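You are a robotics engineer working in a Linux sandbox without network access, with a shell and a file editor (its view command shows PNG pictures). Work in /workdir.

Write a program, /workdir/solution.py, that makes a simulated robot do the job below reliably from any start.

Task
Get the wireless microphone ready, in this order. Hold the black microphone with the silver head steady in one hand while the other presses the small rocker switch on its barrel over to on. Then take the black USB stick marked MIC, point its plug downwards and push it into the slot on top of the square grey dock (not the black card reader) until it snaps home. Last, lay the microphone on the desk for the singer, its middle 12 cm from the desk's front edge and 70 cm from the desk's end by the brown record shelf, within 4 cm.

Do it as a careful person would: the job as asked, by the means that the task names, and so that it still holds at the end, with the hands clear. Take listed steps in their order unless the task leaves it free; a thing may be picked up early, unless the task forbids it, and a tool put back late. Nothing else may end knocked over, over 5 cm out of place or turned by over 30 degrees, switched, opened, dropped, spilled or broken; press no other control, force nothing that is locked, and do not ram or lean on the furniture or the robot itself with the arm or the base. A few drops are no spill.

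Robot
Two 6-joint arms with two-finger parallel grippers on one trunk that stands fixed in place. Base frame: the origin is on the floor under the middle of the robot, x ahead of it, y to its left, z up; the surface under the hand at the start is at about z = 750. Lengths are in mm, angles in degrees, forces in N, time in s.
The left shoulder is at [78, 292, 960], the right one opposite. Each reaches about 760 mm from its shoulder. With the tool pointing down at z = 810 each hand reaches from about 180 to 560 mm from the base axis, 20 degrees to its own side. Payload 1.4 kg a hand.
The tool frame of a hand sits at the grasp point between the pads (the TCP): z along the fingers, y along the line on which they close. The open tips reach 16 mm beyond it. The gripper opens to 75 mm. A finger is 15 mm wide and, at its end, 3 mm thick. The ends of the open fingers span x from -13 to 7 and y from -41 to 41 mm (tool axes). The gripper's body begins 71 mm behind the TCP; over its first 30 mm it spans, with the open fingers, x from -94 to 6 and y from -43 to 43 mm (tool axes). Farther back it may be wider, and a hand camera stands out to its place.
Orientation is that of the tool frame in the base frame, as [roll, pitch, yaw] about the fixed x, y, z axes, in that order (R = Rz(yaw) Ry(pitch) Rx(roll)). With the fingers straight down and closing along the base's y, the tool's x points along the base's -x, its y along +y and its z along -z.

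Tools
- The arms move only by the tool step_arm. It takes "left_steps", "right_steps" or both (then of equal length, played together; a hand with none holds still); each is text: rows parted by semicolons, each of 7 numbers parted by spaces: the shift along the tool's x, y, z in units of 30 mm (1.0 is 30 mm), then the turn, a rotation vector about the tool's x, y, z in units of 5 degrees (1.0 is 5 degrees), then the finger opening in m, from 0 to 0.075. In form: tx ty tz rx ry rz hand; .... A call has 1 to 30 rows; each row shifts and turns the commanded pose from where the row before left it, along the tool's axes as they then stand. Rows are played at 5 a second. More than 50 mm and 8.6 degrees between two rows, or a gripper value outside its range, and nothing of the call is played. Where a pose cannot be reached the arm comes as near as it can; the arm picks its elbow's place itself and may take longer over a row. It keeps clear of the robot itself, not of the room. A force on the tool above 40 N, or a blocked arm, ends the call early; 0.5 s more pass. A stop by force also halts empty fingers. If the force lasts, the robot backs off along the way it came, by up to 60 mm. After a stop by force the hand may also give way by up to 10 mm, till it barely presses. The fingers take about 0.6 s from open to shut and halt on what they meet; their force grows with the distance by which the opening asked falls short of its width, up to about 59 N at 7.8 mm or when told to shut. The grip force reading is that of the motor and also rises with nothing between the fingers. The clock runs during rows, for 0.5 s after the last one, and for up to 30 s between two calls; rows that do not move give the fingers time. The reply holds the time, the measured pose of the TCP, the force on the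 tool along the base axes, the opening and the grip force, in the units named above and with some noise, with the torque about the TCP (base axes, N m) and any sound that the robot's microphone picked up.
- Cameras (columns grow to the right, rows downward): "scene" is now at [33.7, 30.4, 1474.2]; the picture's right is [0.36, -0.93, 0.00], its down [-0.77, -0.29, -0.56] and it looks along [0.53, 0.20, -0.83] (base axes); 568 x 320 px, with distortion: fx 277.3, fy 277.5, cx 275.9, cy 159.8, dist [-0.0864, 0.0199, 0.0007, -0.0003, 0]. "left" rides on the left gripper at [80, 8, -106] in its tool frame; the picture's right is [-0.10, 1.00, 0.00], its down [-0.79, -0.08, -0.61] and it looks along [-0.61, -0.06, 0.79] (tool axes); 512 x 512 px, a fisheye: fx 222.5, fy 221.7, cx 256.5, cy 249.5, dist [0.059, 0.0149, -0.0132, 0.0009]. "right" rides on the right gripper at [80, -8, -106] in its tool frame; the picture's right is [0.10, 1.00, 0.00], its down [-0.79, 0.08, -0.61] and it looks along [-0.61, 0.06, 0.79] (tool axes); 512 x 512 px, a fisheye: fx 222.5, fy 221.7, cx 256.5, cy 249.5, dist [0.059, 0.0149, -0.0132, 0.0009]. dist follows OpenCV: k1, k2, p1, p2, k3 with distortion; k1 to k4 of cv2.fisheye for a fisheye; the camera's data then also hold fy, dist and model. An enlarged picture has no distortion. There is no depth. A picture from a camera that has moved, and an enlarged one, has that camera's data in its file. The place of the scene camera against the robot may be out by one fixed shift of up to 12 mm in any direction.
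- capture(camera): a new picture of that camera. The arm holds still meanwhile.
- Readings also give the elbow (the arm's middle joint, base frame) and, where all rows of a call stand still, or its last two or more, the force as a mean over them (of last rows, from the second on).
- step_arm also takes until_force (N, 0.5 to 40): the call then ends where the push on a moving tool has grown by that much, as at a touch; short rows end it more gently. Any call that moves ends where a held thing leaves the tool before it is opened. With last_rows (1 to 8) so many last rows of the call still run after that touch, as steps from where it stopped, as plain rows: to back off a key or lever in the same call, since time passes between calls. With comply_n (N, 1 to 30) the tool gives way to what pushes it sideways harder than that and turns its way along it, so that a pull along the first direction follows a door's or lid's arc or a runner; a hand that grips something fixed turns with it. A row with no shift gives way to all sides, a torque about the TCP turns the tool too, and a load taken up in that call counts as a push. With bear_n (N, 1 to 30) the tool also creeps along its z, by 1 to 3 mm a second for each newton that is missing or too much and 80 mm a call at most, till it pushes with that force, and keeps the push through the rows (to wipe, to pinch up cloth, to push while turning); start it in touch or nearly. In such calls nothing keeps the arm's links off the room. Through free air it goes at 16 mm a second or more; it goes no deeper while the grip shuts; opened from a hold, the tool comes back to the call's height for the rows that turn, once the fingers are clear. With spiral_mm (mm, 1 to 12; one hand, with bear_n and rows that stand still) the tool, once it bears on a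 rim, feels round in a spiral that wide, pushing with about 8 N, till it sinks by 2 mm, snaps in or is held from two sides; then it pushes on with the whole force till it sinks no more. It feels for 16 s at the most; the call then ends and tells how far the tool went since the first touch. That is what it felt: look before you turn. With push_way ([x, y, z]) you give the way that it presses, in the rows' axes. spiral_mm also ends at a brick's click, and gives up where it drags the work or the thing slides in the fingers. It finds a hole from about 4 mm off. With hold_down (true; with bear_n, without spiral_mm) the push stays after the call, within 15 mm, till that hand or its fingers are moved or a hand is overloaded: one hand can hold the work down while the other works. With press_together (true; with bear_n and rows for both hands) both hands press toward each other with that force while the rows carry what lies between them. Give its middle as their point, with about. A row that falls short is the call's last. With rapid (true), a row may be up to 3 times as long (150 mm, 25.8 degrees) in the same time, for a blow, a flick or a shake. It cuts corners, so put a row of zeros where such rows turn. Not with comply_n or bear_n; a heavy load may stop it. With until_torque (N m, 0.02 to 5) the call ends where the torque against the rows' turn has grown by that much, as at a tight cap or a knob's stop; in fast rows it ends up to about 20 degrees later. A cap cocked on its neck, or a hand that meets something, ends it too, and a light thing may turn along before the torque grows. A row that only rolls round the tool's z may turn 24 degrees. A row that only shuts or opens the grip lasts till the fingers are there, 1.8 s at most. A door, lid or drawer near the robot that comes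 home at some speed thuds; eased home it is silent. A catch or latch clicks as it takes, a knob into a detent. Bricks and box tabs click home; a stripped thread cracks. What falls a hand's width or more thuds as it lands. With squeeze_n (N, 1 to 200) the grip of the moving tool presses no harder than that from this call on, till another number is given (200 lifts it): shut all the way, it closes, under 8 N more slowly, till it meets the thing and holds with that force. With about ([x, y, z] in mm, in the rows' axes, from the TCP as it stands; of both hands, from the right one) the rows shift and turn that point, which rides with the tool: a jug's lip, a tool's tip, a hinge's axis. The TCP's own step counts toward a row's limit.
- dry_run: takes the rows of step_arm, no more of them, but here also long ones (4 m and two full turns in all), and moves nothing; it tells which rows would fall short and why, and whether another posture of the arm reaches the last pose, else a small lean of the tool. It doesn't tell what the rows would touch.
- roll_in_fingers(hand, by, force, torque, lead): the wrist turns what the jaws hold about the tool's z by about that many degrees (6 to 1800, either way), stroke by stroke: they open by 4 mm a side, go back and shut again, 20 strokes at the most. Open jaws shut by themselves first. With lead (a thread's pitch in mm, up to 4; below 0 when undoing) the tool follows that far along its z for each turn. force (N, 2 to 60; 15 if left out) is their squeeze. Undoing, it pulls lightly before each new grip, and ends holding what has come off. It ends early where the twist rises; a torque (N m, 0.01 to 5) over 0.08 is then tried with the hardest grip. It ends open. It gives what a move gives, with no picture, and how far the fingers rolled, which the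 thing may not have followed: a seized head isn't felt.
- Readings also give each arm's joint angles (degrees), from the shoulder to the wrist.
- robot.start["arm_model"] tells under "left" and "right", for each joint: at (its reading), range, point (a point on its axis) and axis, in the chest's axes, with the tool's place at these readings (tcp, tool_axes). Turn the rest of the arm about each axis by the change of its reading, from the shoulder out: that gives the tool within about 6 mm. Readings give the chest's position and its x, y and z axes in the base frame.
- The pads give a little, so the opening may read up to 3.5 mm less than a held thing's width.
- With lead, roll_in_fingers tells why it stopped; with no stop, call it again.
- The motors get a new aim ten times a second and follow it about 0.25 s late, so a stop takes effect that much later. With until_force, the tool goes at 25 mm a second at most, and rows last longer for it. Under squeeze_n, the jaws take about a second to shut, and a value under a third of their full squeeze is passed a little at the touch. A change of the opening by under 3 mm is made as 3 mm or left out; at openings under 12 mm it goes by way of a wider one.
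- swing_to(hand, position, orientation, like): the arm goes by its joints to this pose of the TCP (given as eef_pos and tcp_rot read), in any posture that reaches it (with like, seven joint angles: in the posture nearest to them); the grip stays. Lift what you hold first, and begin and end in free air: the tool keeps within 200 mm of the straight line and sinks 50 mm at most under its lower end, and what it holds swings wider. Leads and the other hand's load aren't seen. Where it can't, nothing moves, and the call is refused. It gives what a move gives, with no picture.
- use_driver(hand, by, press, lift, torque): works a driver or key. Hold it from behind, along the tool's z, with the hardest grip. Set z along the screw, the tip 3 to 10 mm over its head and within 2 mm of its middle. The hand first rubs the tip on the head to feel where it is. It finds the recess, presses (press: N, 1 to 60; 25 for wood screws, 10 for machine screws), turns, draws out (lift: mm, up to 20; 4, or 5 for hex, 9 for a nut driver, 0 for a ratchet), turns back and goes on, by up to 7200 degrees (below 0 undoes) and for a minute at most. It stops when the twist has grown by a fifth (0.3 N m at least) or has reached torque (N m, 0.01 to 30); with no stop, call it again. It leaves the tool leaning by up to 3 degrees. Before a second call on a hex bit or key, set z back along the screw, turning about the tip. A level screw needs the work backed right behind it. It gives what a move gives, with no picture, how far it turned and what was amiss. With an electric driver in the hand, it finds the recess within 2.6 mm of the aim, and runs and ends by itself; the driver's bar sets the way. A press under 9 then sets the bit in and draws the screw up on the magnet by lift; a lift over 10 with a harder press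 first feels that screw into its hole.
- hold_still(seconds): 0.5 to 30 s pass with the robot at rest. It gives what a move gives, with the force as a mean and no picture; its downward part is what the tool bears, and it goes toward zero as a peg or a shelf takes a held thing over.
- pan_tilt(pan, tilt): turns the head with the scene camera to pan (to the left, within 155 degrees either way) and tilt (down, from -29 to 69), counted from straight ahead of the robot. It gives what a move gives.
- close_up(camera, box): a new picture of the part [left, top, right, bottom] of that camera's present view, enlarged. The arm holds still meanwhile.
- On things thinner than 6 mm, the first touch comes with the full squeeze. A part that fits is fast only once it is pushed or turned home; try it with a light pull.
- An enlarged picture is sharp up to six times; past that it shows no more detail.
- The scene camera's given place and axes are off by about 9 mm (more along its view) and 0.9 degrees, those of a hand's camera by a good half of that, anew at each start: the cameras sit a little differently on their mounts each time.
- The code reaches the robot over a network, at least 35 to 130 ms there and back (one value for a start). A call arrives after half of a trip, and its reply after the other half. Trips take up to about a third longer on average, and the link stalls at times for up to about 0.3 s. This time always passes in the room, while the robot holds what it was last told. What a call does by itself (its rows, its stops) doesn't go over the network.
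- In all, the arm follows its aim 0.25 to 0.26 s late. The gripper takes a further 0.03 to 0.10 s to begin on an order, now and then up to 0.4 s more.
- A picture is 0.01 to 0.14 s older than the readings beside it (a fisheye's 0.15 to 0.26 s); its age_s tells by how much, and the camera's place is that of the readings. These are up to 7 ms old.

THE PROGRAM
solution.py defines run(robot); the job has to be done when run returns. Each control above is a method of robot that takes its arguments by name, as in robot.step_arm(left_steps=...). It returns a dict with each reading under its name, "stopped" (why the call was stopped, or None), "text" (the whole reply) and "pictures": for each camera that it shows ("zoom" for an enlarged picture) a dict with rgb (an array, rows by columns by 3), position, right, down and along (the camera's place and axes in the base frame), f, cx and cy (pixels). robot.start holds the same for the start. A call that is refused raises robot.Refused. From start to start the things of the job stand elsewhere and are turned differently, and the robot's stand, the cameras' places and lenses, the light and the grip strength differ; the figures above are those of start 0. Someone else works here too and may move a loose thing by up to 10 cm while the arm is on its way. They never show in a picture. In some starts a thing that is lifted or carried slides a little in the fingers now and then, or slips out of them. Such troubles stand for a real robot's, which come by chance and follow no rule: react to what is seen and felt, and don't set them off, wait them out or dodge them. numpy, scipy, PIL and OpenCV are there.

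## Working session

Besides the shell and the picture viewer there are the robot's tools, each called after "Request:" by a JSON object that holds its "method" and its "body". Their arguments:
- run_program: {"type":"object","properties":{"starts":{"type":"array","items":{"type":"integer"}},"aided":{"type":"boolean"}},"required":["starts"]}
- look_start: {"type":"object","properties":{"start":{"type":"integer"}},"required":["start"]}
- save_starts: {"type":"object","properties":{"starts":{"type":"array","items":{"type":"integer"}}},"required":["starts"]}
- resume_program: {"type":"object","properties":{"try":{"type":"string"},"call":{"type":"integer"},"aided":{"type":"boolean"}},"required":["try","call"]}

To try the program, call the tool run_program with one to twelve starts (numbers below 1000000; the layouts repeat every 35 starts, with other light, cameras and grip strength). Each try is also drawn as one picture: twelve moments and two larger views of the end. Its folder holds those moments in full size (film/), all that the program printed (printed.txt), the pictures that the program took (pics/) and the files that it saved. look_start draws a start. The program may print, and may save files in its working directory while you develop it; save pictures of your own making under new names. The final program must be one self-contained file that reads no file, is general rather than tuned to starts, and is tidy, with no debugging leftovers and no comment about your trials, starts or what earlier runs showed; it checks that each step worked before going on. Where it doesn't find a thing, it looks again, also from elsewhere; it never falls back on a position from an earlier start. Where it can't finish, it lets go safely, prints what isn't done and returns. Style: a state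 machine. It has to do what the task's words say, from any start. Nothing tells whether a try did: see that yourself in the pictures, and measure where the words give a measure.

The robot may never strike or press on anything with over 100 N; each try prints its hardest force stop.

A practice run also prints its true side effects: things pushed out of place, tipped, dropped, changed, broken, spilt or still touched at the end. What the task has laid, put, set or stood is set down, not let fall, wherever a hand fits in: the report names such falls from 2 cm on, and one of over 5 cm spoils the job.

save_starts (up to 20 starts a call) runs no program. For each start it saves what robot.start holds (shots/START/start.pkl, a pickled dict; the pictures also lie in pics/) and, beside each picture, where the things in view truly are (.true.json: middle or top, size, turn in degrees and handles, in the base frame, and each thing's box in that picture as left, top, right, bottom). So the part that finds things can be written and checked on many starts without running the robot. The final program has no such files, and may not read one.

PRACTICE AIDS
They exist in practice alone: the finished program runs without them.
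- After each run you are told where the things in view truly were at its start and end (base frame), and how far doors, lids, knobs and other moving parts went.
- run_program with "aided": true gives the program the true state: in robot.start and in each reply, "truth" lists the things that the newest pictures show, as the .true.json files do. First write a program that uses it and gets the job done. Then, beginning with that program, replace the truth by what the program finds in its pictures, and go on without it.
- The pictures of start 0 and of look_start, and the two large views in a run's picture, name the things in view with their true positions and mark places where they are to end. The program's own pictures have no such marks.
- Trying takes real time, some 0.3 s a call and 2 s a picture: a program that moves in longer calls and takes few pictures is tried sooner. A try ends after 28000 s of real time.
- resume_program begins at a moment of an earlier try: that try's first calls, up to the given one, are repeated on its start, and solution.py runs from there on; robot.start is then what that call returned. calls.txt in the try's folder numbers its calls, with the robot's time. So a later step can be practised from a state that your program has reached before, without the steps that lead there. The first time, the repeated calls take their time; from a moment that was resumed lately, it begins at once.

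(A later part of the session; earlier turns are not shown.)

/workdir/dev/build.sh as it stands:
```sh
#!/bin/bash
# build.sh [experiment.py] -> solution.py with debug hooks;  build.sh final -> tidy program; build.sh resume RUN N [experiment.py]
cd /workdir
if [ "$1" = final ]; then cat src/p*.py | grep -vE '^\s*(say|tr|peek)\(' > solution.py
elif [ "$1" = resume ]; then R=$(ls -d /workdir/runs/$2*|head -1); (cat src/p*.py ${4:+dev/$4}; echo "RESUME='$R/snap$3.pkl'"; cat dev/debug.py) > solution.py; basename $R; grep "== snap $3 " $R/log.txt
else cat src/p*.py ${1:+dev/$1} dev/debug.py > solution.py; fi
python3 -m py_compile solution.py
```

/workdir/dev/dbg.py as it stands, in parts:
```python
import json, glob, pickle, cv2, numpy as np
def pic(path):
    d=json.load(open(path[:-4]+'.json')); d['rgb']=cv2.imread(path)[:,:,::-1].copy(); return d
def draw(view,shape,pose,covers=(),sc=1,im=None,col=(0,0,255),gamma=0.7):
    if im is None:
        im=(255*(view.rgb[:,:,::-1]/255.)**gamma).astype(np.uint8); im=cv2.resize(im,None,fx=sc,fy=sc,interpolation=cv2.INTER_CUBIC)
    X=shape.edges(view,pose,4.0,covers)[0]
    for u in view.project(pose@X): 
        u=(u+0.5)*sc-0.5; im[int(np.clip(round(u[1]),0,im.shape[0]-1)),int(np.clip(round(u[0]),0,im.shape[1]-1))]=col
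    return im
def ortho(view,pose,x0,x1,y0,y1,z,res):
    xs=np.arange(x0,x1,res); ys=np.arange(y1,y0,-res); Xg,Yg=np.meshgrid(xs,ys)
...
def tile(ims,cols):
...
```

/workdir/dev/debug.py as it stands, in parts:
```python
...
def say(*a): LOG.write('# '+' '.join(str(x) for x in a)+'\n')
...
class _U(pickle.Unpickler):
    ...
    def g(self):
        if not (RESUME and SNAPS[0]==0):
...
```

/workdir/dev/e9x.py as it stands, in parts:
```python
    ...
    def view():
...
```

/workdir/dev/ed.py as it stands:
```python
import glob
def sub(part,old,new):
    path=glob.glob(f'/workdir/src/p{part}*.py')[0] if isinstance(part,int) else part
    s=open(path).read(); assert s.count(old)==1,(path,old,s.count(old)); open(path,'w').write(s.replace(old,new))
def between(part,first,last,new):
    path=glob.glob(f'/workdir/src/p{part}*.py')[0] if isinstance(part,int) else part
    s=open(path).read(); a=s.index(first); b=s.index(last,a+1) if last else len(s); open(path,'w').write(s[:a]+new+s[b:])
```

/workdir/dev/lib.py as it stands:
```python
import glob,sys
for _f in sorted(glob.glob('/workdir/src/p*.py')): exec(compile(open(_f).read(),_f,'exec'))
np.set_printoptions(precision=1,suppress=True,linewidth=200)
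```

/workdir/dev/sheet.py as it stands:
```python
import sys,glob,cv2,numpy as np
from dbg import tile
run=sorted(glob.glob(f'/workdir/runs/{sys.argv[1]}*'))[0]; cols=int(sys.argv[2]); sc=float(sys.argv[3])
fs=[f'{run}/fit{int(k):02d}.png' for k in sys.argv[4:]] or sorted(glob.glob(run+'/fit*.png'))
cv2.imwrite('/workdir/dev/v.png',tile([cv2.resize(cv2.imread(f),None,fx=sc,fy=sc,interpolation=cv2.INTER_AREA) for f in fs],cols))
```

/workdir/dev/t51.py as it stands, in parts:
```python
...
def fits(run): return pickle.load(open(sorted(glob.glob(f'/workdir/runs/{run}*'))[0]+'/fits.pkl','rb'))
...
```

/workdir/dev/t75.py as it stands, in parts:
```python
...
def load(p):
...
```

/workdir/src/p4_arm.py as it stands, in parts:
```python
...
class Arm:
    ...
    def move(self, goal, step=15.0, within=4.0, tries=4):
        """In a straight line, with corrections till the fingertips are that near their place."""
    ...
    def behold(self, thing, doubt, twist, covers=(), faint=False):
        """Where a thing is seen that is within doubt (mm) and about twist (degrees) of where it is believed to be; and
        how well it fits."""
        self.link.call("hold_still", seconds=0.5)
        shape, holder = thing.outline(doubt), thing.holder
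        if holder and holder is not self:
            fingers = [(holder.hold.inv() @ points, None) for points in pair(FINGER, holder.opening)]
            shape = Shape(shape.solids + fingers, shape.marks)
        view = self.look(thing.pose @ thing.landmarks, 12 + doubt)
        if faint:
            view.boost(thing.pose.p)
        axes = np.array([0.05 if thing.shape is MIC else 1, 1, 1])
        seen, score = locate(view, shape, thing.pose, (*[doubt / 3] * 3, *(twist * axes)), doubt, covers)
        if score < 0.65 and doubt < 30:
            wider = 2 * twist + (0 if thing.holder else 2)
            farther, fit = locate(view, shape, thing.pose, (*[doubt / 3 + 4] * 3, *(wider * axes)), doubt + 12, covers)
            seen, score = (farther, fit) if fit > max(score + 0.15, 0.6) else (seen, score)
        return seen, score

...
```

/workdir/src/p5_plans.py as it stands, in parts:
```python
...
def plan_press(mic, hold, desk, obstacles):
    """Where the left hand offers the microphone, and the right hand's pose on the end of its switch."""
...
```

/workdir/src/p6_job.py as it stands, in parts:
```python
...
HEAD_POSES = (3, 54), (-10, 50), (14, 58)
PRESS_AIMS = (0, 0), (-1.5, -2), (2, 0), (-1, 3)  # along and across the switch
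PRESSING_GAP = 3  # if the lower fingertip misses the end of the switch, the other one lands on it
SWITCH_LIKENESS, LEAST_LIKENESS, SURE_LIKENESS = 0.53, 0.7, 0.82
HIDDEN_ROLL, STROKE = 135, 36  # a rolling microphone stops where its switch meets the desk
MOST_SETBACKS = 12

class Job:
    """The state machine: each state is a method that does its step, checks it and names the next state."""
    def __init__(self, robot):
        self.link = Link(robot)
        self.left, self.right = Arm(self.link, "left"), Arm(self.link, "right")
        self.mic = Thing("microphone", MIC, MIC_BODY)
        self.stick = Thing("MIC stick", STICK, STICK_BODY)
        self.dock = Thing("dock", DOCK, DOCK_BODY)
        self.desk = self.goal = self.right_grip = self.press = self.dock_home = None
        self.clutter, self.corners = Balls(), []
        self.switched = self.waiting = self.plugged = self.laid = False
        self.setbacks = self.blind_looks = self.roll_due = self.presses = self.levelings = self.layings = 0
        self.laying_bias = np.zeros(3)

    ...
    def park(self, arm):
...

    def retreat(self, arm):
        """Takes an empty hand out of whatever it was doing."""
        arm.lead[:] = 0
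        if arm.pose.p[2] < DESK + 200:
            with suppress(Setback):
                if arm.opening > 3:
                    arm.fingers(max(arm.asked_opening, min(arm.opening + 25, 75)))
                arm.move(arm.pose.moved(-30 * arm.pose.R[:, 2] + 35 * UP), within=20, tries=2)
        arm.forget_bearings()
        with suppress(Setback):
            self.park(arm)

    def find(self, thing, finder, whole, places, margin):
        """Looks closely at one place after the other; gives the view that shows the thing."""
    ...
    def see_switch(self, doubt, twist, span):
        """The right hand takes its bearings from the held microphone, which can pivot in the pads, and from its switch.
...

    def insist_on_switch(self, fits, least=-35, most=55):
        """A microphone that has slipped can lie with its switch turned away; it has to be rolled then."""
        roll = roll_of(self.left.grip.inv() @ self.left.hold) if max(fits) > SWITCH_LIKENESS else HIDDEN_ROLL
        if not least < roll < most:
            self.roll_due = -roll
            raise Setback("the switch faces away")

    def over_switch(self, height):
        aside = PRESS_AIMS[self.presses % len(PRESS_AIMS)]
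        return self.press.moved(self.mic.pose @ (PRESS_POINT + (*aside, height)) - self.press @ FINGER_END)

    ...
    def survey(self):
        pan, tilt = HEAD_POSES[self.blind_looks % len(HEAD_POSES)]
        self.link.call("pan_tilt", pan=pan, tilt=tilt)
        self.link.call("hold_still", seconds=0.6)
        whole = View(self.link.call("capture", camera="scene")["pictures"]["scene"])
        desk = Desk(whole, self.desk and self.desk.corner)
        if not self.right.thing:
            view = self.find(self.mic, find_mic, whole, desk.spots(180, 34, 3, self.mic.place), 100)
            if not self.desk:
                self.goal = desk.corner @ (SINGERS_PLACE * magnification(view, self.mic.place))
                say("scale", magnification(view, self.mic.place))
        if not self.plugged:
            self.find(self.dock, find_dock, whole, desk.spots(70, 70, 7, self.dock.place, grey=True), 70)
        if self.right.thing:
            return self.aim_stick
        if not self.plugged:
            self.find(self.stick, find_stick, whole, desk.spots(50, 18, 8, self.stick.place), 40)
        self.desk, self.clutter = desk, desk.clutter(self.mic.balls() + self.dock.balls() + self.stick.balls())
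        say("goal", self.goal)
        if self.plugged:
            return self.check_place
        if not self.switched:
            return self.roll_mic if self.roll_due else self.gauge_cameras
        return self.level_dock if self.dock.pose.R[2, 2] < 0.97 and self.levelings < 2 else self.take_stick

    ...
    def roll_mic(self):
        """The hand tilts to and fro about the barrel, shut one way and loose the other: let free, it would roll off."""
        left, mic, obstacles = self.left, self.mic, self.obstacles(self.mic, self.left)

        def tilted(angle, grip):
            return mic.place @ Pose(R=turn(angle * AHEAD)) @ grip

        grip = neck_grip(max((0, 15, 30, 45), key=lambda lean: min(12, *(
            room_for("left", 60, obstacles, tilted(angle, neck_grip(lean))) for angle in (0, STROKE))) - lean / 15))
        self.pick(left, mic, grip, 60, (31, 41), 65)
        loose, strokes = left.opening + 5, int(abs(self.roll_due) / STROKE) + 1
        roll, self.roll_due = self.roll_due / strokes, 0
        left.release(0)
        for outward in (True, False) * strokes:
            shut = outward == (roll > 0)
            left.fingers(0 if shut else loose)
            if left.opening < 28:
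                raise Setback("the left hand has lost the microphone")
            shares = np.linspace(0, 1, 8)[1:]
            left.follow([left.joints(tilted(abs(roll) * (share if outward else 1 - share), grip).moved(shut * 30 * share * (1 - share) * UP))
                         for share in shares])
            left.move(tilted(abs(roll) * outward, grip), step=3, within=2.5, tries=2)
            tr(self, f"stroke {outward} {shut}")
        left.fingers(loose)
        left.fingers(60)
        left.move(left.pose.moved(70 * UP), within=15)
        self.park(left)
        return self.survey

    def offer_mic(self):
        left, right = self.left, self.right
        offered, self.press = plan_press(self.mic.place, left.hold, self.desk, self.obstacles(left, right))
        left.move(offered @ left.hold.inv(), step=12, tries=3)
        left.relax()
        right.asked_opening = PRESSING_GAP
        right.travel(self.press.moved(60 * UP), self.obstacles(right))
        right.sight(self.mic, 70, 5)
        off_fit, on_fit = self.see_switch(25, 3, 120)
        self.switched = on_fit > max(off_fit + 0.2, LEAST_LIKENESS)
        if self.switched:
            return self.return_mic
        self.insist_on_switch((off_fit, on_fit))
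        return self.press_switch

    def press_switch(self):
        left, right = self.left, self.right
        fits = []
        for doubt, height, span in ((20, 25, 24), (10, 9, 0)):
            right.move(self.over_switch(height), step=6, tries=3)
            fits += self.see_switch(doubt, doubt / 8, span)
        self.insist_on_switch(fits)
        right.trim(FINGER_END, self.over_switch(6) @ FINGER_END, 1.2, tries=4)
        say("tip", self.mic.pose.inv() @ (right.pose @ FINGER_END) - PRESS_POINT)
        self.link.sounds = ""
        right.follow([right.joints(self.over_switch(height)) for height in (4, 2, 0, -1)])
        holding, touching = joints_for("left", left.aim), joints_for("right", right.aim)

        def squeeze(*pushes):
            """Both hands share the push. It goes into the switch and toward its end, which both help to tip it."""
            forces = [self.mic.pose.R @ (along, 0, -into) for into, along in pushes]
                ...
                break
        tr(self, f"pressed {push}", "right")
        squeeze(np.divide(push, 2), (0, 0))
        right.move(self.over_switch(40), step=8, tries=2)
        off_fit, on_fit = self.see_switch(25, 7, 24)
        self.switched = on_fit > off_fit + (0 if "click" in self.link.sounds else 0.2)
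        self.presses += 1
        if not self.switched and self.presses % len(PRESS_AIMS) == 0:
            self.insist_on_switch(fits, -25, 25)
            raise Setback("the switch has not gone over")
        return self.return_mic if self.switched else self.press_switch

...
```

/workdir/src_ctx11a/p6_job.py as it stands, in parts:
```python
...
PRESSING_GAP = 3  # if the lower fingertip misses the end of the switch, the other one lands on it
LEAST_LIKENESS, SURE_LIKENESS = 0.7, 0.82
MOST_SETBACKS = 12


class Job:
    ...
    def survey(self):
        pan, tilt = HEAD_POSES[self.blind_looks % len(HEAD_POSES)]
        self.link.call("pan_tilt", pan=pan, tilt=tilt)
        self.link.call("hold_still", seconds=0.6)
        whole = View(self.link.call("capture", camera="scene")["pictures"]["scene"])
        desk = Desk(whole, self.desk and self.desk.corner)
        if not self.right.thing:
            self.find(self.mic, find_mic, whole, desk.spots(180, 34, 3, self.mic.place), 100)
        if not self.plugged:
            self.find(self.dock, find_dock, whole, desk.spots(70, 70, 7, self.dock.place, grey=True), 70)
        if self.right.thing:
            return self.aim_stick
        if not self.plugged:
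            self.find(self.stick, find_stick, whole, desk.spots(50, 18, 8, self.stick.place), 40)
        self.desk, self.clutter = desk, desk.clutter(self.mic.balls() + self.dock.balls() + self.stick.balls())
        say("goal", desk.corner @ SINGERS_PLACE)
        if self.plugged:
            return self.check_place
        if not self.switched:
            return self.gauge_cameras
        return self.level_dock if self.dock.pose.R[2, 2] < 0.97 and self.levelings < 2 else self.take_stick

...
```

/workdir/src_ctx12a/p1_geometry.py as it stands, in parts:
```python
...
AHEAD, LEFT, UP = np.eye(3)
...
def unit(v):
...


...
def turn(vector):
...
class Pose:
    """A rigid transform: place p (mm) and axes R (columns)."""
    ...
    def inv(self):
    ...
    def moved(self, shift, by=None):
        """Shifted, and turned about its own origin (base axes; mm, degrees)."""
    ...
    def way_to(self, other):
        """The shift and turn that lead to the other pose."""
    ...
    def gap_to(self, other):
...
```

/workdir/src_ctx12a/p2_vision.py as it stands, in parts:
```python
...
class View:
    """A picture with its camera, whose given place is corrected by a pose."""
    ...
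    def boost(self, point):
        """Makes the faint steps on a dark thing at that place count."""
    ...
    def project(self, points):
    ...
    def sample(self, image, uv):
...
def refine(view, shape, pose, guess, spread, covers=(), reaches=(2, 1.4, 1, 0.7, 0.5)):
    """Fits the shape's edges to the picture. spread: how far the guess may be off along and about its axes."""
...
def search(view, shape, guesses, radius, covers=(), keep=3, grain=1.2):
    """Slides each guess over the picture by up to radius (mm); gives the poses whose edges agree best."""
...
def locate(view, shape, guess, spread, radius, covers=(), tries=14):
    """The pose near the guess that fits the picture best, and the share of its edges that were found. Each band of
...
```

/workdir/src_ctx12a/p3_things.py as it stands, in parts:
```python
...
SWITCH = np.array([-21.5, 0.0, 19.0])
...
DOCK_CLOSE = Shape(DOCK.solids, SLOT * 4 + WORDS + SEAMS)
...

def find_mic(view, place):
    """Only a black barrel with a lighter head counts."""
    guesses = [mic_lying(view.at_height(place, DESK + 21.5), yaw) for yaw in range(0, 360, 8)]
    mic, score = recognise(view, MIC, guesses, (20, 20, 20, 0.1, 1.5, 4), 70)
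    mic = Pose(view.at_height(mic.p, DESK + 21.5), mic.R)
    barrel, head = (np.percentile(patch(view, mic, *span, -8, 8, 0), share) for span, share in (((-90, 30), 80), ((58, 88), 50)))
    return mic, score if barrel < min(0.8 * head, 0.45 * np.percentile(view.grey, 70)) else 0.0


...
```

```bash
cd /workdir/dev && cat > /tmp/ed1.py <<'E'
from ed import *
sub(3,'''def find_mic(view, place):''','''def switch_roll(view, mic):
    """How far the lying microphone is rolled, by the lump that its switch makes on the barrel. If that is hidden, a guess:
    a rolling microphone stops where its switch meets the desk."""
    toward = mic.inv() @ view.eye
    rolls = np.degrees(np.arctan2(-toward[1], toward[2]) + np.arcsin(np.linspace(-1, 1, 41)))
    top = SWITCH + [(x, y, 0) for x in range(-5, 6) for y in range(-3, 4)]
    levels = np.array([[view.sample(view.level, view.project(mic @ Pose(along * AHEAD, turn(roll * AHEAD)) @ top)).mean()
                        for along in (-17, 0, 17)] for roll in rolls])
    steps = levels[:, 1:2] - levels[:, ::2]
    lump = np.maximum(steps.min(axis=1), -steps.max(axis=1))
    return rolls[lump.argmax()] if lump.max() > 1.2 else 135.0


def find_mic(view, place):''')
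sub(6,'''PRESS_AIMS = (0, 0), (-1.5, -2), (2, 0), (-1, 3)''','''PRESS_AIMS = (-0.5, 2), (0, -0.5), (-1, 3.5), (2, 1)''')
sub(6,'''SWITCH_LIKENESS, LEAST_LIKENESS, SURE_LIKENESS = 0.53, 0.7, 0.82
HIDDEN_ROLL, STROKE = 135, 36  # a rolling microphone stops where its switch meets the desk
''','''LEAST_LIKENESS, SURE_LIKENESS = 0.7, 0.82
MOST_ROLL, STROKE = 30, 36  # how far the left hand can tilt with the microphone, in the air and on the desk
''')
sub(6,'''self.setbacks = self.blind_looks = self.roll_due = self.presses = self.levelings = self.layings = 0''',
 '''self.setbacks = self.blind_looks = self.roll = self.rollings = self.presses = self.levelings = self.layings = 0''')
between(6,'    def insist_on_switch(','    def over_switch(','')
sub(6,'''            if not self.desk:
                self.goal''','''            self.roll = switch_roll(view, self.mic.place)
            say("roll", self.roll)
            if not self.desk:
                self.goal''')
sub(6,'''            return self.roll_mic if self.roll_due else self.gauge_cameras''','''            return self.gauge_cameras''')
sub(6,'''                self.park(arm)
        return self.take_mic
''','''                self.park(arm)
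        return self.roll_mic if abs(self.roll) > MOST_ROLL and self.rollings < 6 else self.take_mic
''')
sub(6,'''        """The hand tilts to and fro about the barrel, shut one way and loose the other: let free, it would roll off."""''',
'''        """A microphone that has slipped can lie with its switch turned away. The hand tilts to and fro about the barrel,
        shut one way and loose the other: let free, it would roll off."""''')
sub(6,'''        loose, strokes = left.opening + 5, int(abs(self.roll_due) / STROKE) + 1
        roll, self.roll_due = self.roll_due / strokes, 0
''','''        loose, strokes = left.opening + 5, int(abs(self.roll) / STROKE) + 1
        roll = -self.roll / strokes
        self.rollings += 1
''')
sub(6,'''        offered, self.press = plan_press(''','''        left.hold = left.grip @ Pose(R=turn(np.clip(self.roll, -MOST_ROLL, MOST_ROLL) * AHEAD))
        offered, self.press = plan_press(''')
sub(6,'''self.see_switch(25, 3, 120)
        self.switched = on_fit > max(off_fit + 0.2, LEAST_LIKENESS)
        if self.switched:
            return self.return_mic
        self.insist_on_switch((off_fit, on_fit))
        return self.press_switch
''','''self.see_switch(25, 3, 32)
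        self.switched = on_fit > max(off_fit + 0.2, LEAST_LIKENESS)
        return self.return_mic if self.switched else self.press_switch
''')
sub(6,'''        fits = []
        for doubt, height, span in ((20, 25, 24), (10, 9, 0)):
            right.move(self.over_switch(height), step=6, tries=3)
            fits += self.see_switch(doubt, doubt / 8, span)
        self.insist_on_switch(fits)
''','''        for doubt, height, span in ((20, 25, 24), (10, 9, 0)):
            right.move(self.over_switch(height), step=6, tries=3)
            self.see_switch(doubt, doubt / 8, span)
''')
sub(6,'''            self.insist_on_switch(fits, -25, 25)
''','')
E
PYTHONPATH=. python3 /tmp/ed1.py; cd ..; grep -vE '^[0-9]+ [0-9.]+ [lr] n' runs/082_start134/log.txt | sed -n '/take_stick/,$p' | grep -v '# travel' | cut -c1-130 | sed 's/  */ /g' | head -150
```

```text
== snap 17 take_stick call 200 t 301.0
# insertion 13.75 180 55 room 3.081925766917292
# move stick 15.394411960510572 left (array([-29.4, 13.1, 0. ]), array([ 0., 0., -54.]))
 fit 59 stick 0.92 [ -4.2 -9. -11.6] [-1.2 1.5 2.1]
 fit 60 stick 0.93 [ 0.8 -0.4 3.4] [ 0.3 0.7 -0.1]
# touch 4.2
# touched [ 3.4 2. -0.8] [ 3.2 -1.2 0.4] [1.1 0.3 0. ]
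== snap 18 survey call 220 t 351.0
# find microphone [567.1 133.3 771.5] 0.88 (array([566.9, 133.5, 771.5]), -69, 0)
# find dock [613.7 -57.2 778.3] 0.91 (array([613.7, -57.2, 778.3]), -43, 1)
# find MIC stick [421.6 31.6 754.5] 0.92 (array([424.6, 32.4, 754.5]), -101, 0)
# goal [409. -52. 750.]
== snap 19 take_stick call 226 t 353.2
# insertion 13.75 180 55 room 18.006179850668953
 fit 61 stick 0.80 [-6. 5. -4.7] [-1.1 0.4 2.6]
 fit 62 stick 0.86 [ 1. -2.3 -0.6] [ 0. 0.7 -0.2]
# touch 4.7
# touched [ 6.7 -2.6 -0.4] [ 4.3 -2.5 -2. ] [-1.4 0.6 -0.3]
== snap 20 hand_over call 241 t 384.1
 fit 63 stick 0.95 [ 0.1 -2.8 -3.7] [ 0.3 -0. 0. ]
 fit 64 stick 0.96 [ 0.4 -0.6 0.3] [ 0.1 -0. 0. ]
 fit 65 stick 0.92 [ 1.3 6. -15.7] [ 1.4 0.1 -1.4]
 fit 66 other 0.67 [3.3 8.6 4.1] [-1.5 0.7 1.5]
# guide [ 0.1 -5.9 17.2] [-1.4 -0.1 1.4]
 fit 67 stick 0.98 [-0.3 -2.7 2.2] [ 0.8 0.2 -0.9]
 fit 68 other 0.99 [1.1 4.5 4.2] [-3.5 1.3 0.7]
# guide [ 1.9 -0.6 17.1] [-4. 0.5 2.8]
 fit 69 stick 0.98 [1. 2.7 1.2] [-0.6 0.5 -0.1]
 fit 70 other 0.99 [0.7 4.1 3.3] [-2.2 1. 0.1]
# guide [ 1.5 -1. 16.8] [-4.6 0.5 3.1]
== snap 21 aim_stick call 269 t 428.5
 fit 71 stick 0.96 [ 1.9 0.7 -0.9] [-0.5 1.4 -0.1]
 fit 72 dock 0.82 [-1.7 -2.7 11.3] [-4.7 0.1 2.2]
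 fit 73 dock 0.64 [-2.5 0.4 0.5] [ 0.6 -0.5 0.6]
 fit 74 dock 0.64 [-2.5 0.5 0.5] [ 0.7 -0.6 0.7]
 fit 75 stick 0.99 [ 0.2 0. -0.1] [-1.2 1.3 0. ]
== snap 22 enter_slot call 280 t 449.7
# corners [1 1 0] drift (array([0., 0., 0.]), array([0., 0., 0.]))
 fit 76 stick 0.96 [-0.3 0.1 0.2] [ 0.1 -0.1 -0. ]
 fit 77 dock 0.59 [ 0.2 -1.9 0.9] [-0.1 0.1 0.2]
 fit 78 dock 0.59 [ 0.2 -1.9 0.9] [-0.1 0.1 0.2]
# seen [-6.5 -2.5 5.8]
 fit 79 dock 0.56 [ 0.1 -0.2 -0.3] [ 0. -0. 0.1]
 fit 80 dock 0.56 [ 0.1 -0.2 -0.3] [ 0. -0. 0.1]
# seen [-5. -3.4 5. ]
# plug [-4.4 -2.5 1.5] [-13.9 13.9 0.2] [ 5.3 -2.4 3.2]
 fit 81 dock 0.52 [ 0. 0.3 -0.6] [-0.2 0.2 -0. ]
 fit 82 dock 0.52 [ 0. 0.3 -0.6] [-0.2 0.3 -0. ]
# seen [-4.1 -2.7 2.1]
# plug [-1.4 1.8 -0.2] [-13.8 14.3 0.5] [ 5.3 -2.4 3.2]
 fit 83 dock 0.30 [ 0.2 -1.1 -4.4] [ 0.2 0.7 -0.3]
 fit 84 dock 0.42 [1. 1.9 0.9] [-2.3 0.5 -0.5]
!! enter_slot: the right hand does not see the dock where it should be
== snap 23 recover call 294 t 467.2
== snap 24 survey call 297 t 478.6
# find dock [613.8 -57.2 777.3] 0.92 (array([614.4, -56.1, 777.7]), -43, 0)
== snap 25 aim_stick call 301 t 480.9
 fit 85 stick 0.99 [-0. -0.1 -0. ] [ 0.9 -2.5 0. ]
 fit 86 dock 0.81 [-4.4 2. -3. ] [-0.7 0.1 -0.3]
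 fit 87 dock 0.64 [-1.2 2.4 -0. ] [ 1.5 -0.8 0.2]
 fit 88 dock 0.64 [-1.2 2.4 -0.1] [ 1.6 -0.8 0.2]
 fit 89 stick 1.00 [ 0.1 -0.1 -0.1] [-1.8 1.9 -0. ]
== snap 26 enter_slot call 312 t 504.9
# corners [1 1 0] drift (array([ 0.7, 1.2, -0.6]), array([-1.2, -0.1, -0.4]))
 fit 90 stick 0.94 [ 0.3 -0. 0.3] [ 0. -0. -0.]
 fit 91 dock 0.59 [ 0.8 -1.9 0.7] [-0. 0. 0.2]
 fit 92 dock 0.59 [ 0.8 -1.9 0.8] [-0. 0. 0.2]
# seen [-7.1 -3.3 6.6]
 fit 93 dock 0.57 [ 0.3 -0.1 -0.2] [ 0. -0. 0.1]
 fit 94 dock 0.57 [ 0.3 -0.1 -0.2] [ 0. -0. 0.1]
# seen [-5.5 -3.9 5.3]
# plug [-4.7 -1.7 1.5] [-13.6 14.1 0.3] [ 5.5 -1.9 2.6]
 fit 95 dock 0.57 [-0. 1.2 -0.7] [-0.2 0.1 -0.2]
 fit 96 dock 0.57 [ 0. 1.2 -0.7] [-0.3 0. -0.2]
# seen [-3.9 -2.6 2.3]
# plug [-0.9 1. -0.2] [-14.1 14.6 0.4] [ 5.5 -1.9 2.6]
 fit 97 dock 0.55 [0.7 0.4 0.6] [-0.6 -0.1 -0.4]
 fit 98 dock 0.55 [0.7 0.4 0.6] [-0.6 -0.1 -0.4]
# seen [-1. 0.2 -0.7]
# plug [-0.6 1.6 -1.3] [-14.3 15.1 0.5] [ 5.5 -1.9 2.6]
 fit 99 dock 0.57 [ 0.8 1.2 -0.4] [-0.3 -0. 0.4]
 fit 100 dock 0.57 [ 0.8 1.2 -0.4] [-0.3 -0. 0.5]
# seen [-0.5 0.3 -0.9]
== snap 27 straighten call 329 t 527.2
# plug [ 0.6 1.6 -2.3] [-9.3 9.8 0.2] [ 5.5 -1.9 2.6]
# plug [ 0.2 -0.3 -7.1] [-5.1 4.9 0.2] [ 5.5 -1.9 2.6]
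# plug [ 0. -0.2 -10. ] [-0.1 -0.2 -0.1] [ 5.5 -1.9 2.6]
# plug [ 1. -1.6 -10.8] [-0.1 -0.2 -0.2] [ 5.5 -1.9 2.6]
 fit 101 dock 0.31 [-0.2 -2.4 -8.5] [0.1 0.1 0.3]
 fit 102 dock 0.52 [-1.4 -4.4 -0.4] [0.5 1.1 2.4]
!! straighten: the right hand does not see the dock where it should be
== snap 28 recover call 335 t 536.0
== snap 29 survey call 345 t 563.7
# find microphone [566.9 133.5 771.5] 0.87 (array([566.9, 133.3, 771.5]), -69, 0)
# find dock [616.2 -53.3 777. ] 0.92 (array([610. , -58.3, 778. ]), -43, 0)
# find MIC stick [422.7 34.3 753. ] 0.88 (array([423.9, 31.2, 754.5]), -15, 180)
# goal [409. -52. 750.]
== snap 30 take_stick call 351 t 566.0
# insertion 13.75 180 55 room 9.764021060874867
 fit 103 stick 0.96 [-1.5 2.2 3. ] [-0. -1. -0.8]
 fit 104 stick 0.79 [-1. 2.2 -1.4] [ 0.1 -0.2 -0. ]
# touch 4.9
# touched [ 4.1 -4.6 -6.1] [-0. 1.2 0.8] [-1.5 -1.7 -0.5]
== snap 31 aim_stick call 366 t 597.4
 fit 105 stick 0.99 [ 0.3 0.1 -4. ] [-0.8 2.7 -0.2]
 fit 106 dock 0.86 [-3.5 -4.8 -8.6] [-2.1 2.3 0.8]
 fit 107 dock 0.55 [ 0.5 1.1 -0.7] [ 1.9 -1.4 0.2]
 fit 108 dock 0.63 [ 0.3 0.9 -0.8] [ 2.5 -2.2 0.3]
 fit 109 stick 0.99 [ 0.1 0.2 -0.1] [-0.1 0.2 -0. ]
== snap 32 enter_slot call 378 t 620.1
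# corners [-1 1 0] drift (array([-3.7, -1.1, -0.3]), array([-0.3, 0.1, -0.6]))
 fit 110 stick 0.96 [-0.4 -0. 0.1] [ 0.5 -0.6 0.2]
 fit 111 dock 0.77 [-2. 1.2 1.6] [ 0.3 -1. 0.1]
# seen [ 6.2 -1.5 7.8]
 fit 112 dock 0.77 [0.4 0.1 0.6] [ 0.1 -0.2 -0.1]
# seen [ 3.9 -2.9 4.8]
# plug [ 4.1 -2.4 0.7] [-13.9 -14. -0.1] [ 7.3 -3.1 1.6]
 fit 113 dock 0.74 [ 0.2 0.3 -1.1] [ 0.3 -0.1 -0.1]
# seen [ 4.1 -2.7 1.9]
# plug [-0.9 1.3 -0.1] [-14.1 -13.9 -0.1] [ 7.3 -3.1 1.6]
 fit 114 dock 0.76 [0.3 1.6 0.2] [ 0.2 0.1 -0.8]
# seen [-0.1 -0.1 -0.3]
== snap 33 straighten call 392 t 635.4
# plug [-2.3 0.1 -5.4] [-9.9 -9.4 0.1] [ 7.3 -3.1 1.6]
# plug [ -2.1 -0.6 -10.6] [-5.3 -4.6 -0.1] [ 7.3 -3.1 1.6]
# plug [ -1.1 0.5 -11.4] [-0.1 0.1 -0.1] [ 7.3 -3.1 1.6]
# plug [ -2.4 0.4 -13. ] [-0.2 -0. 0.1] [ 7.3 -3.1 1.6]
 fit 115 dock 0.48 [-0.9 0.8 -2.6] [-0.2 0.8 -0.3]
 fit 116 dock 0.44 [ -8.9 -17. 6.4] [ 7.7 -3.6 2.8]
# seen [ -0.7 0.5 -10.2]
# upright [ -0.8 0.4 -10.2]
== snap 34 push_home call 398 t 643.4
# plug [-1.9 0.1 -9.4] [-0. 0.3 -0.1] [ 7.3 -3.1 1.6]
# plug [-1.5 -0.6 -9. ] [-0.3 0.1 0.2] [ 7.3 -3.1 1.6]
 fit 117 dock 0.50 [-1.4 0.2 0.5] [-0. 0.5 0.8]
 fit 118 dock 0.50 [-1.4 0.2 0.5] [-0. 0.5 0.9]
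# seen [-0.1 0.4 -9.7]
# plug [ -1.8 -0.6 -11.5] [-0.3 0.2 -0.2] [ 7.3 -3.1 1.6]
# plug [-1.1 -0.1 -9.8] [-0. 0.1 0. ] [ 7.3 -3.1 1.6]
== snap 35 restore_dock call 404 t 657.6
# dock off by [ 5. -1.9 2.6] [-0.2 0.1 1.6]
== snap 36 leave_stick call 404 t 657.6
== snap 37 survey call 408 t 668.8
# find microphone [566.9 133.3 771.5] 0.87 (array([566.9, 133.4, 771.5]), -69, 0)
# goal [409. -52. 750.]
== snap 38 check_place call 412 t 671.0
# miss [-157.8 -185.4 -0. ]
== snap 39 take_mic call 412 t 671.0
# mic grips [(np.float64(27.504515032794757), 45), (np.float64(17.423935195219162), 30), (np.float64(4.737589428589921), 15), (-19
 fit 119 mic 0.95 [-4.4 0.5 5.2] [-0.5 -0.3 -2.3]
```

```bash
cd /workdir/dev && python3 sheet.py 082_start134 3 1 81 83 84 101 102 115
```

```text
(no output)
```

View /workdir/dev/v.png

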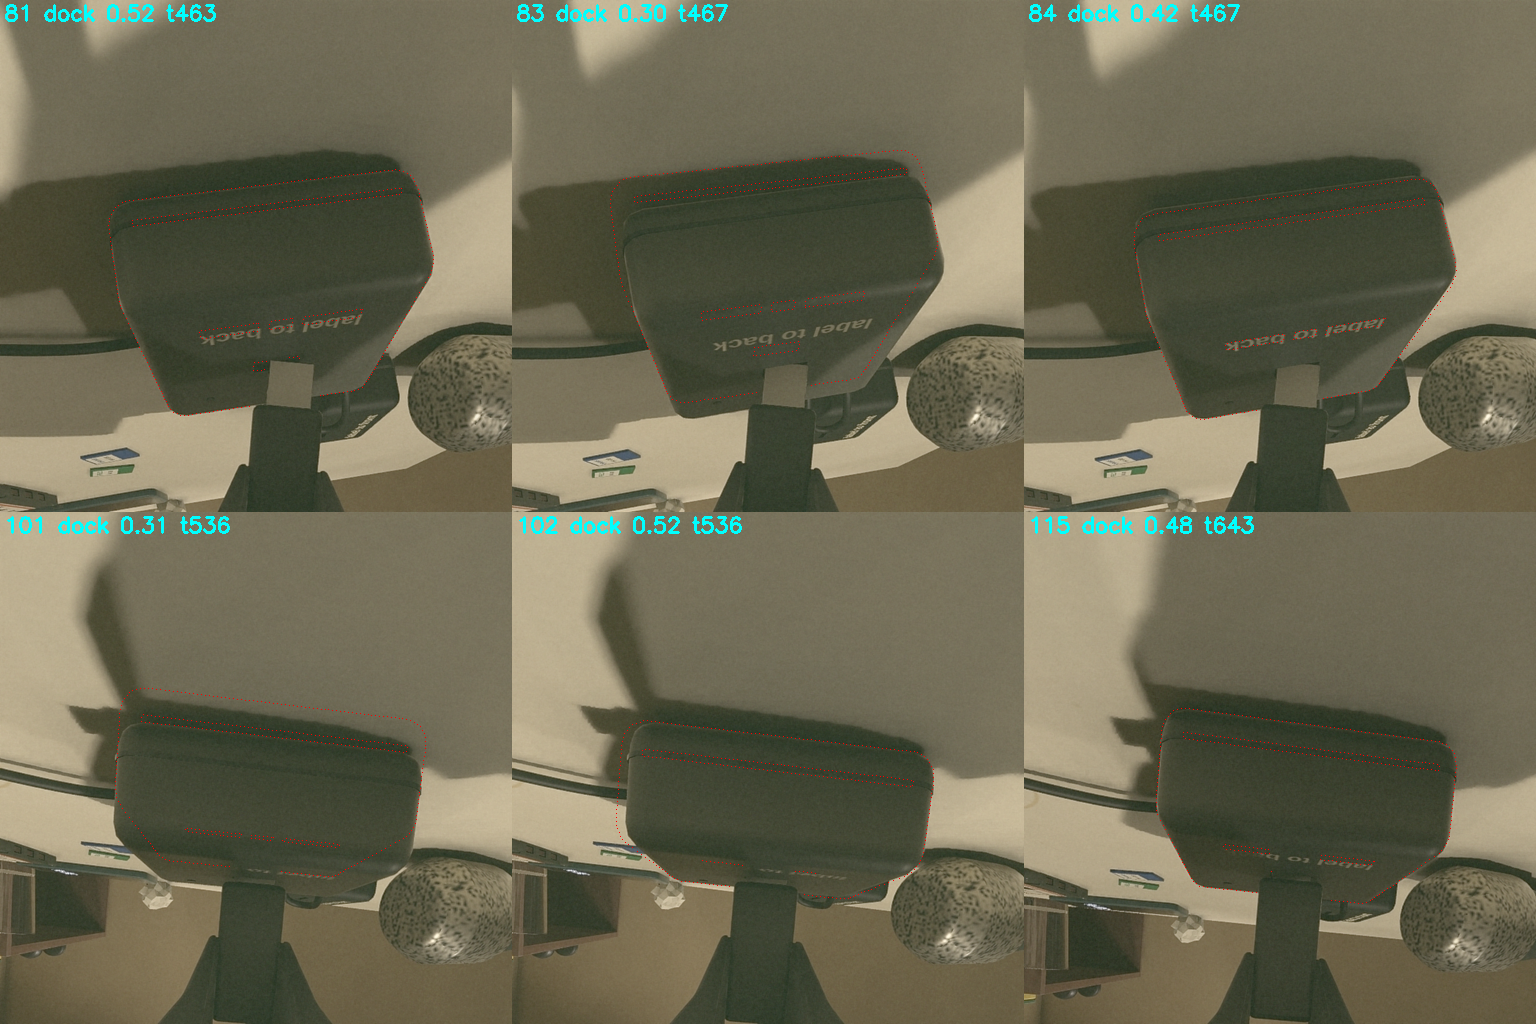

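```bash
cd /workdir/dev && export OMP_NUM_THREADS=1 OPENBLAS_NUM_THREADS=1 && cat > t93.py <<'E'
from lib import *
import pickle,sys
def locate2(view, shape, guess, spread, radius, covers=(), tries=14):
    dice = np.random.default_rng(0)
    best, score = refine(view, shape, guess, guess, spread, covers, reaches=(3, 2, 1.4, 1, 0.7, 0.5))
    for share in (1.0, 0.4, 0.15):
        centre, reach = best if share < 1 else guess, radius * share
        for band in np.linspace(-reach, reach, tries * max(2, int(reach / 6))).reshape(-1, tries):
            turns = dice.uniform(-1.7, 1.7, (tries, 3)) * spread[3:] * share @ guess.R.T
            guesses = [centre.moved(depth * unit(centre.p - view.eye), by) for depth, by in zip(band, turns)]
            start, = search(view, shape, guesses, reach + 2, covers, keep=1, grain=max(0.7, reach / 40))
            pose, fit = refine(view, shape, start, guess, spread, covers)
            if fit > score:
                best, score = pose, fit
    return best, score
n=0
for R in sorted(glob.glob('/workdir/runs/07[238]_*')+glob.glob('/workdir/runs/082_*'))[int(sys.argv[1])::2]:
    F=pickle.load(open(R+'/fits.pkl','rb'))
    for k,f in enumerate(F):
        if f['name']!='dock' or f['radius']>15: continue
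        n+=1
        if f['score']>0.56: continue
        v=View(f['pic']); g=Pose(*f['guess']); old=Pose(*f['pose'])
        p,s=locate2(v,DOCK_CLOSE,g,f['spread'],f['radius'],f['covers'])
        v.boost(g.p); q,t=locate2(v,DOCK_CLOSE,g,f['spread'],f['radius'],f['covers'])
        print(R[-3:],k,f"{f['score']:.2f}",g.way_to(old)[0],f"| {s:.2f}",g.way_to(p)[0],f"| boost {t:.2f}",g.way_to(q)[0],flush=True)
print(n)
E
(python3 t93.py 0 > /tmp/a.txt & python3 t93.py 1 > /tmp/b.txt; wait); cat /tmp/a.txt /tmp/b.txt | sed 's/  */ /g'
```

```text
122 65 0.44 [1.9 2.3 0.1] | 0.44 [1.9 2.3 0.1] | boost 0.48 [1.4 2.5 0.9]
122 67 0.37 [3.2 3.2 2.6] | 0.37 [3.2 3.2 2.6] | boost 0.41 [2.5 3.4 1.3]
122 69 0.35 [5. 5. 2.7] | 0.35 [5. 5. 2.7] | boost 0.38 [4.2 4.8 0.8]
122 71 0.32 [4.7 5.4 4.8] | 0.32 [4.7 5.4 4.8] | boost 0.37 [5.5 6. 2.1]
122 73 0.37 [4.9 5.9 1.6] | 0.37 [4.9 5.9 1.6] | boost 0.43 [5.5 6.1 1.2]
122 79 0.55 [-0.8 12.7 -0.8] | 0.55 [-0.8 12.7 -0.8] | boost 0.65 [-0.9 12.6 -0.4]
122 89 0.49 [ 2.1 11.4 8.5] | 0.49 [ 2.1 11.4 8.5] | boost 0.61 [ 1.2 10.7 9.7]
122 91 0.48 [-11.6 12.5 -3.4] | 0.38 [-5.6 -0.3 -0.6] | boost 0.90 [-10.6 13.2 0.7]
122 97 0.55 [ 1.4 -14.7 -0.7] | 0.49 [ 3. -3.8 -1. ] | boost 0.62 [ 1.5 -14.8 -0.7]
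122 105 0.52 [ 2.2 10.4 0.9] | 0.52 [ 2.2 10.4 0.9] | boost 0.80 [ 2.8 10.9 0.3]
134 79 0.56 [ 0.1 -0.2 -0.3] | 0.56 [ 0.1 -0.2 -0.3] | boost 0.75 [ 0.1 -0.2 -0.3]
134 81 0.52 [ 0. 0.3 -0.6] | 0.52 [ 0. 0.3 -0.6] | boost 0.71 [ 0. 0.3 -0.6]
134 83 0.30 [ 0.2 -1.1 -4.4] | 0.56 [0.7 1.3 0.5] | boost 0.73 [0.7 1.4 0.4]
134 97 0.55 [0.7 0.4 0.6] | 0.55 [0.7 0.4 0.6] | boost 0.72 [0.7 0.5 0.5]
134 101 0.31 [-0.2 -2.4 -8.5] | 0.53 [-0.3 -2.3 -1.2] | boost 0.75 [ 0.5 -1.8 -1.5]
134 107 0.55 [ 0.5 1.1 -0.7] | 0.55 [ 0.5 1.1 -0.7] | boost 0.80 [ 0.3 0.8 -0.8]
134 115 0.48 [-0.9 0.8 -2.6] | 0.48 [-0.9 0.8 -2.6] | boost 0.76 [-4.1 -0.9 -0.5]
134 117 0.50 [-1.4 0.2 0.5] | 0.50 [-1.4 0.2 0.5] | boost 0.69 [-1.4 0.2 0.5]
203
123 44 0.44 [-1.9 0.6 -1.1] | 0.44 [-1.9 0.6 -1.1] | boost 0.48 [-2.8 0.3 -0. ]
129 55 0.49 [-0.2 -3.7 -2.2] | 0.50 [ 0.5 -2.8 -0.5] | boost 0.69 [ 0.3 -2.9 -0.4]
129 57 0.48 [-0.6 0.1 1. ] | 0.48 [-0.6 0.1 1. ] | boost 0.59 [-0.5 0.2 0.9]
129 70 0.54 [7.8 0.7 1.7] | 0.54 [7.8 0.7 1.7] | boost 0.79 [ 5.6 -0.1 2.9]
129 105 0.53 [2.3 1.9 0.7] | 0.53 [2.3 1.9 0.7] | boost 0.77 [0.1 0.5 1.5]
129 121 0.48 [-0.4 -3.7 -1.5] | 0.48 [-0.4 -3.7 -1.5] | boost 0.73 [-1.4 -5.3 -0.8]
208
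```

```bash
cd /workdir/dev && export OMP_NUM_THREADS=1 OPENBLAS_NUM_THREADS=1 && cat > /tmp/ed1.py <<'E'
from ed import *
sub(2,'''                best, score = pose, fit
    return best, score
''','''                best, score = pose, fit
    near = refine(view, shape, guess, guess, spread, covers, reaches=(3, 2, 1.4, 1, 0.7, 0.5))  # shadows can lure the search off
    return near if near[1] > score else (best, score)
''')
E
PYTHONPATH=. python3 /tmp/ed1.py; cat > t94.py <<'E'
from lib import *
import pickle,sys
out=[]
for R in sorted(glob.glob('/workdir/runs/07[238]_*')+glob.glob('/workdir/runs/082_*'))[int(sys.argv[1])::2]:
    F=pickle.load(open(R+'/fits.pkl','rb'))
    for k,f in enumerate(F):
        if f['name']!='dock' or f['radius']>15: continue
        v=View(f['pic']); g=Pose(*f['guess']); old=Pose(*f['pose'])
        far=old.moved(9*old.R[:,k%2]+(4 if k%3 else -4)*UP)
        w0=refine(v,DOCK_CLOSE,far,far,f['spread'],f['covers'])[1]
        v.boost(g.p); q,t=locate(v,DOCK_CLOSE,g,f['spread'],f['radius'],f['covers'])
        w1=refine(v,DOCK_CLOSE,far,far,f['spread'],f['covers'])[1]
        out.append((R[-3:],k,f['score'],t,w0,w1,old.way_to(q)[0]@old.R,g.gap_to(old)[0],g.gap_to(q)[0]))
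pickle.dump(out,open(f'/tmp/o{sys.argv[1]}.pkl','wb'))
E
time (python3 t94.py 0 & python3 t94.py 1; wait); python3 - <<'E'
import pickle,numpy as np
np.set_printoptions(precision=2,suppress=True)
o=pickle.load(open('/tmp/o0.pkl','rb'))+pickle.load(open('/tmp/o1.pkl','rb'))
for i,n in ((2,'plain'),(3,'boost'),(4,'wrong plain'),(5,'wrong boost')): print(n,np.percentile([r[i] for r in o],[1,5,25,50,75,95,99]))
d=np.array([r[6] for r in o]); print('median diff',np.median(d,0),np.percentile(np.abs(d),[50,90,97],axis=0))
for r in o:
    if np.linalg.norm(r[6])>1.5: print(r[0],r[1],f'{r[2]:.2f} {r[3]:.2f}',r[6].round(1),f'{r[7]:.1f} {r[8]:.1f}')
E
```

```text
plain [0.37 0.55 0.72 0.78 0.84 0.89 0.91]
boost [0.48 0.75 0.81 0.85 0.91 0.93 0.95]
wrong plain [0.09 0.12 0.16 0.21 0.31 0.53 0.63]
wrong boost [0.13 0.16 0.22 0.28 0.36 0.6  0.69]
median diff [-0.   -0.   -0.03] [[0.03 0.03 0.05]
 [0.2  0.27 0.24]
 [0.94 1.22 1.33]]
122 67 0.37 0.41 [-0.5  0.4 -1.4] 5.2 4.4
122 69 0.35 0.38 [-0.7 -0.  -2. ] 7.6 6.4
122 71 0.32 0.37 [ 1.1  0.2 -2.6] 8.7 8.4
122 89 0.49 0.61 [-1.1 -0.4  1.2] 14.3 14.5
122 91 0.48 0.90 [0.9 0.4 4.1] 17.4 17.0
122 99 0.64 0.72 [-4.2  1.6  4.4] 7.6 4.4
126 36 0.70 0.84 [-1.  -0.9 -1.5] 1.6 0.6
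130 35 0.59 0.82 [ 0.1 -2.6  2.5] 5.9 2.8
134 83 0.30 0.73 [-1.5  2.2  4.7] 4.5 1.6
134 101 0.31 0.75 [0.2 0.8 7. ] 8.8 2.4
134 115 0.48 0.76 [-1.1 -3.5  2.1] 2.8 4.2
123 40 0.61 0.82 [ 1.6 -3.8  1.6] 3.4 3.4
123 52 0.74 0.81 [ 1.8  4.2 -3.7] 5.3 5.5
123 66 0.71 0.87 [-3.4 -5.   0.8] 2.4 8.3
123 67 0.77 0.85 [ 1.7  0.3 -0.1] 2.4 1.8
129 55 0.49 0.69 [-0.1  1.   1.8] 4.3 2.9
129 70 0.54 0.79 [-0.9 -2.2  1.2] 8.0 6.3
129 77 0.61 0.83 [-2.2  0.4 -0.2] 2.5 1.4
129 105 0.53 0.77 [-0.5 -2.6  0.8] 3.1 1.6
129 121 0.48 0.73 [ 0.6 -1.8  0.7] 4.0 5.6
131 49 0.83 0.72 [ 0.7  2.6 -1.3] 0.6 2.5
real	2m37.192s
user	5m7.660s
sys	0m2.334s
```

```bash
cd /workdir/dev && cat > /tmp/ed1.py <<'E'
from ed import *
sub(4,'''        if faint:
''','''        if faint or shape is DOCK_CLOSE:
''')
E
PYTHONPATH=. python3 /tmp/ed1.py; cat > e90.py <<'E'
MOST_SETBACKS=8
Job.rollings=Job.roll=0
Job.take_stick=lambda self:None
E
./build.sh resume 082_start133 11 e90.py
```

```text
082_start133
== snap 11 survey call 62 t 123.7
```

Request:
{"method": "resume_program", "body": {"try": "082_start133", "call": 62}}

```text
start 133: the program ran to its end; ended at 410 s after 162 calls; force stops 0; side effects: none; picture: runs/083_start133/film.png
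truly, at the start (base frame, mm): wireless microphone middle [557.0, 137.0, 772.0], turned -135.0 degrees; microphone switch middle [552.0, 159.0, 787.0], turned to -10.0 degrees (shut -10.0, open 10.0); usb dock middle [598.0, -44.0, 764.0], turned -52.0 degrees; desk front top [173.0, -315.0, 750.0], turned -135.0 degrees; pitch wheel middle [417.0, -368.0, 790.0], turned to -0.0 degrees (shut -40.0, open 40.0); modulation wheel middle [396.0, -389.0, 790.0], turned to -0.0 degrees (shut 0.0, open 80.0); volume slider middle [374.0, -412.0, 813.0], slid to 22.0 (shut 0.0, open 44.0); octave down button middle [461.0, -409.0, 807.0], slid to -0.0 (shut 0.0, open 2.0); octave up button middle [440.0, -431.0, 807.0], slid to -0.0 (shut 0.0, open 2.0); first octave c key middle [358.0, -442.0, 799.0], turned to -0.0 degrees (shut 0.0, open 3.0); midi keyboard power switch middle [418.0, -454.0, 808.0], turned to 10.0 degrees (shut -10.0, open 10.0); first octave d key middle [341.0, -462.0, 799.0], turned to -0.0 degrees (shut 0.0, open 3.0); first octave c sharp key middle [373.0, -473.0, 804.0], turned to -0.0 degrees (shut 0.0, open 3.0); first octave e key middle [322.0, -480.0, 799.0], turned to -0.0 degrees (shut 0.0, open 3.0); first octave d sharp key middle [353.0, -494.0, 804.0], turned to -0.0 degrees (shut 0.0, open 3.0); first octave f key middle [307.0, -493.0, 799.0], turned to -0.0 degrees (shut 0.0, open 3.0)
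truly, at the end (base frame, mm): wireless microphone middle [536.0, 103.0, 772.0], turned 7.0 degrees; microphone switch middle [522.0, 121.0, 787.0], turned to 10.0 degrees (shut -10.0, open 10.0); usb dock middle [598.0, -44.0, 764.0], turned -52.0 degrees; desk front top [173.0, -315.0, 750.0], turned -135.0 degrees; first octave b key middle [254.0, -548.0, 799.0], turned to -0.0 degrees (shut 0.0, open 3.0); first octave a key middle [273.0, -531.0, 799.0], turned to -0.0 degrees (shut 0.0, open 3.0); second octave c key middle [242.0, -563.0, 799.0], turned to -0.0 degrees (shut 0.0, open 3.0); first octave g key middle [291.0, -512.0, 799.0], turned to -0.0 degrees (shut 0.0, open 3.0); first octave a sharp key middle [286.0, -564.0, 804.0], turned to -0.0 degrees (shut 0.0, open 3.0); first octave g sharp key middle [305.0, -544.0, 804.0], turned to -0.0 degrees (shut 0.0, open 3.0); second octave d key middle [224.0, -583.0, 799.0], turned to -0.0 degrees (shut 0.0, open 3.0); second octave c sharp key middle [257.0, -594.0, 804.0], turned to -0.0 degrees (shut 0.0, open 3.0); first octave f key middle [307.0, -493.0, 799.0], turned to -0.0 degrees (shut 0.0, open 3.0); first octave f sharp key middle [324.0, -524.0, 804.0], turned to -0.0 degrees (shut 0.0, open 3.0); second octave e key middle [205.0, -601.0, 799.0], turned to -0.0 degrees (shut 0.0, open 3.0); second octave d sharp key middle [237.0, -615.0, 804.0], turned to -0.0 degrees (shut 0.0, open 3.0)
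truly, parts that move: microphone switch turns from -10 (shut) to 10 (open) degrees: -10 at the start, -10 to 10 on the way, 10 at the end; pitch wheel turns from -40 (shut) to 40 (open) degrees: -0 at the start, -0 to -0 on the way, -0 at the end; modulation wheel turns from 0 (shut) to 80 (open) degrees: -0 at the start, -0 to -0 on the way, -0 at the end; volume slider slides from 0 (shut) to 44 (open) mm: 22 at the start, 22 to 22 on the way, 22 at the end; octave down button slides from 0 (shut) to 2 (open) mm: -0 at the start, -0 to -0 on the way, -0 at the end; octave up button slides from 0 (shut) to 2 (open) mm: -0 at the start, -0 to -0 on the way, -0 at the end; first octave c key turns from 0 (shut) to 3 (open) degrees: -0 at the start, -0 to -0 on the way, -0 at the end; midi keyboard power switch turns from -10 (shut) to 10 (open) degrees: 10 at the start, 10 to 10 on the way, 10 at the end
done: switch the microphone on
NOT done: plug the MIC stick into the dock
NOT done: lay the microphone at the singer's place
```

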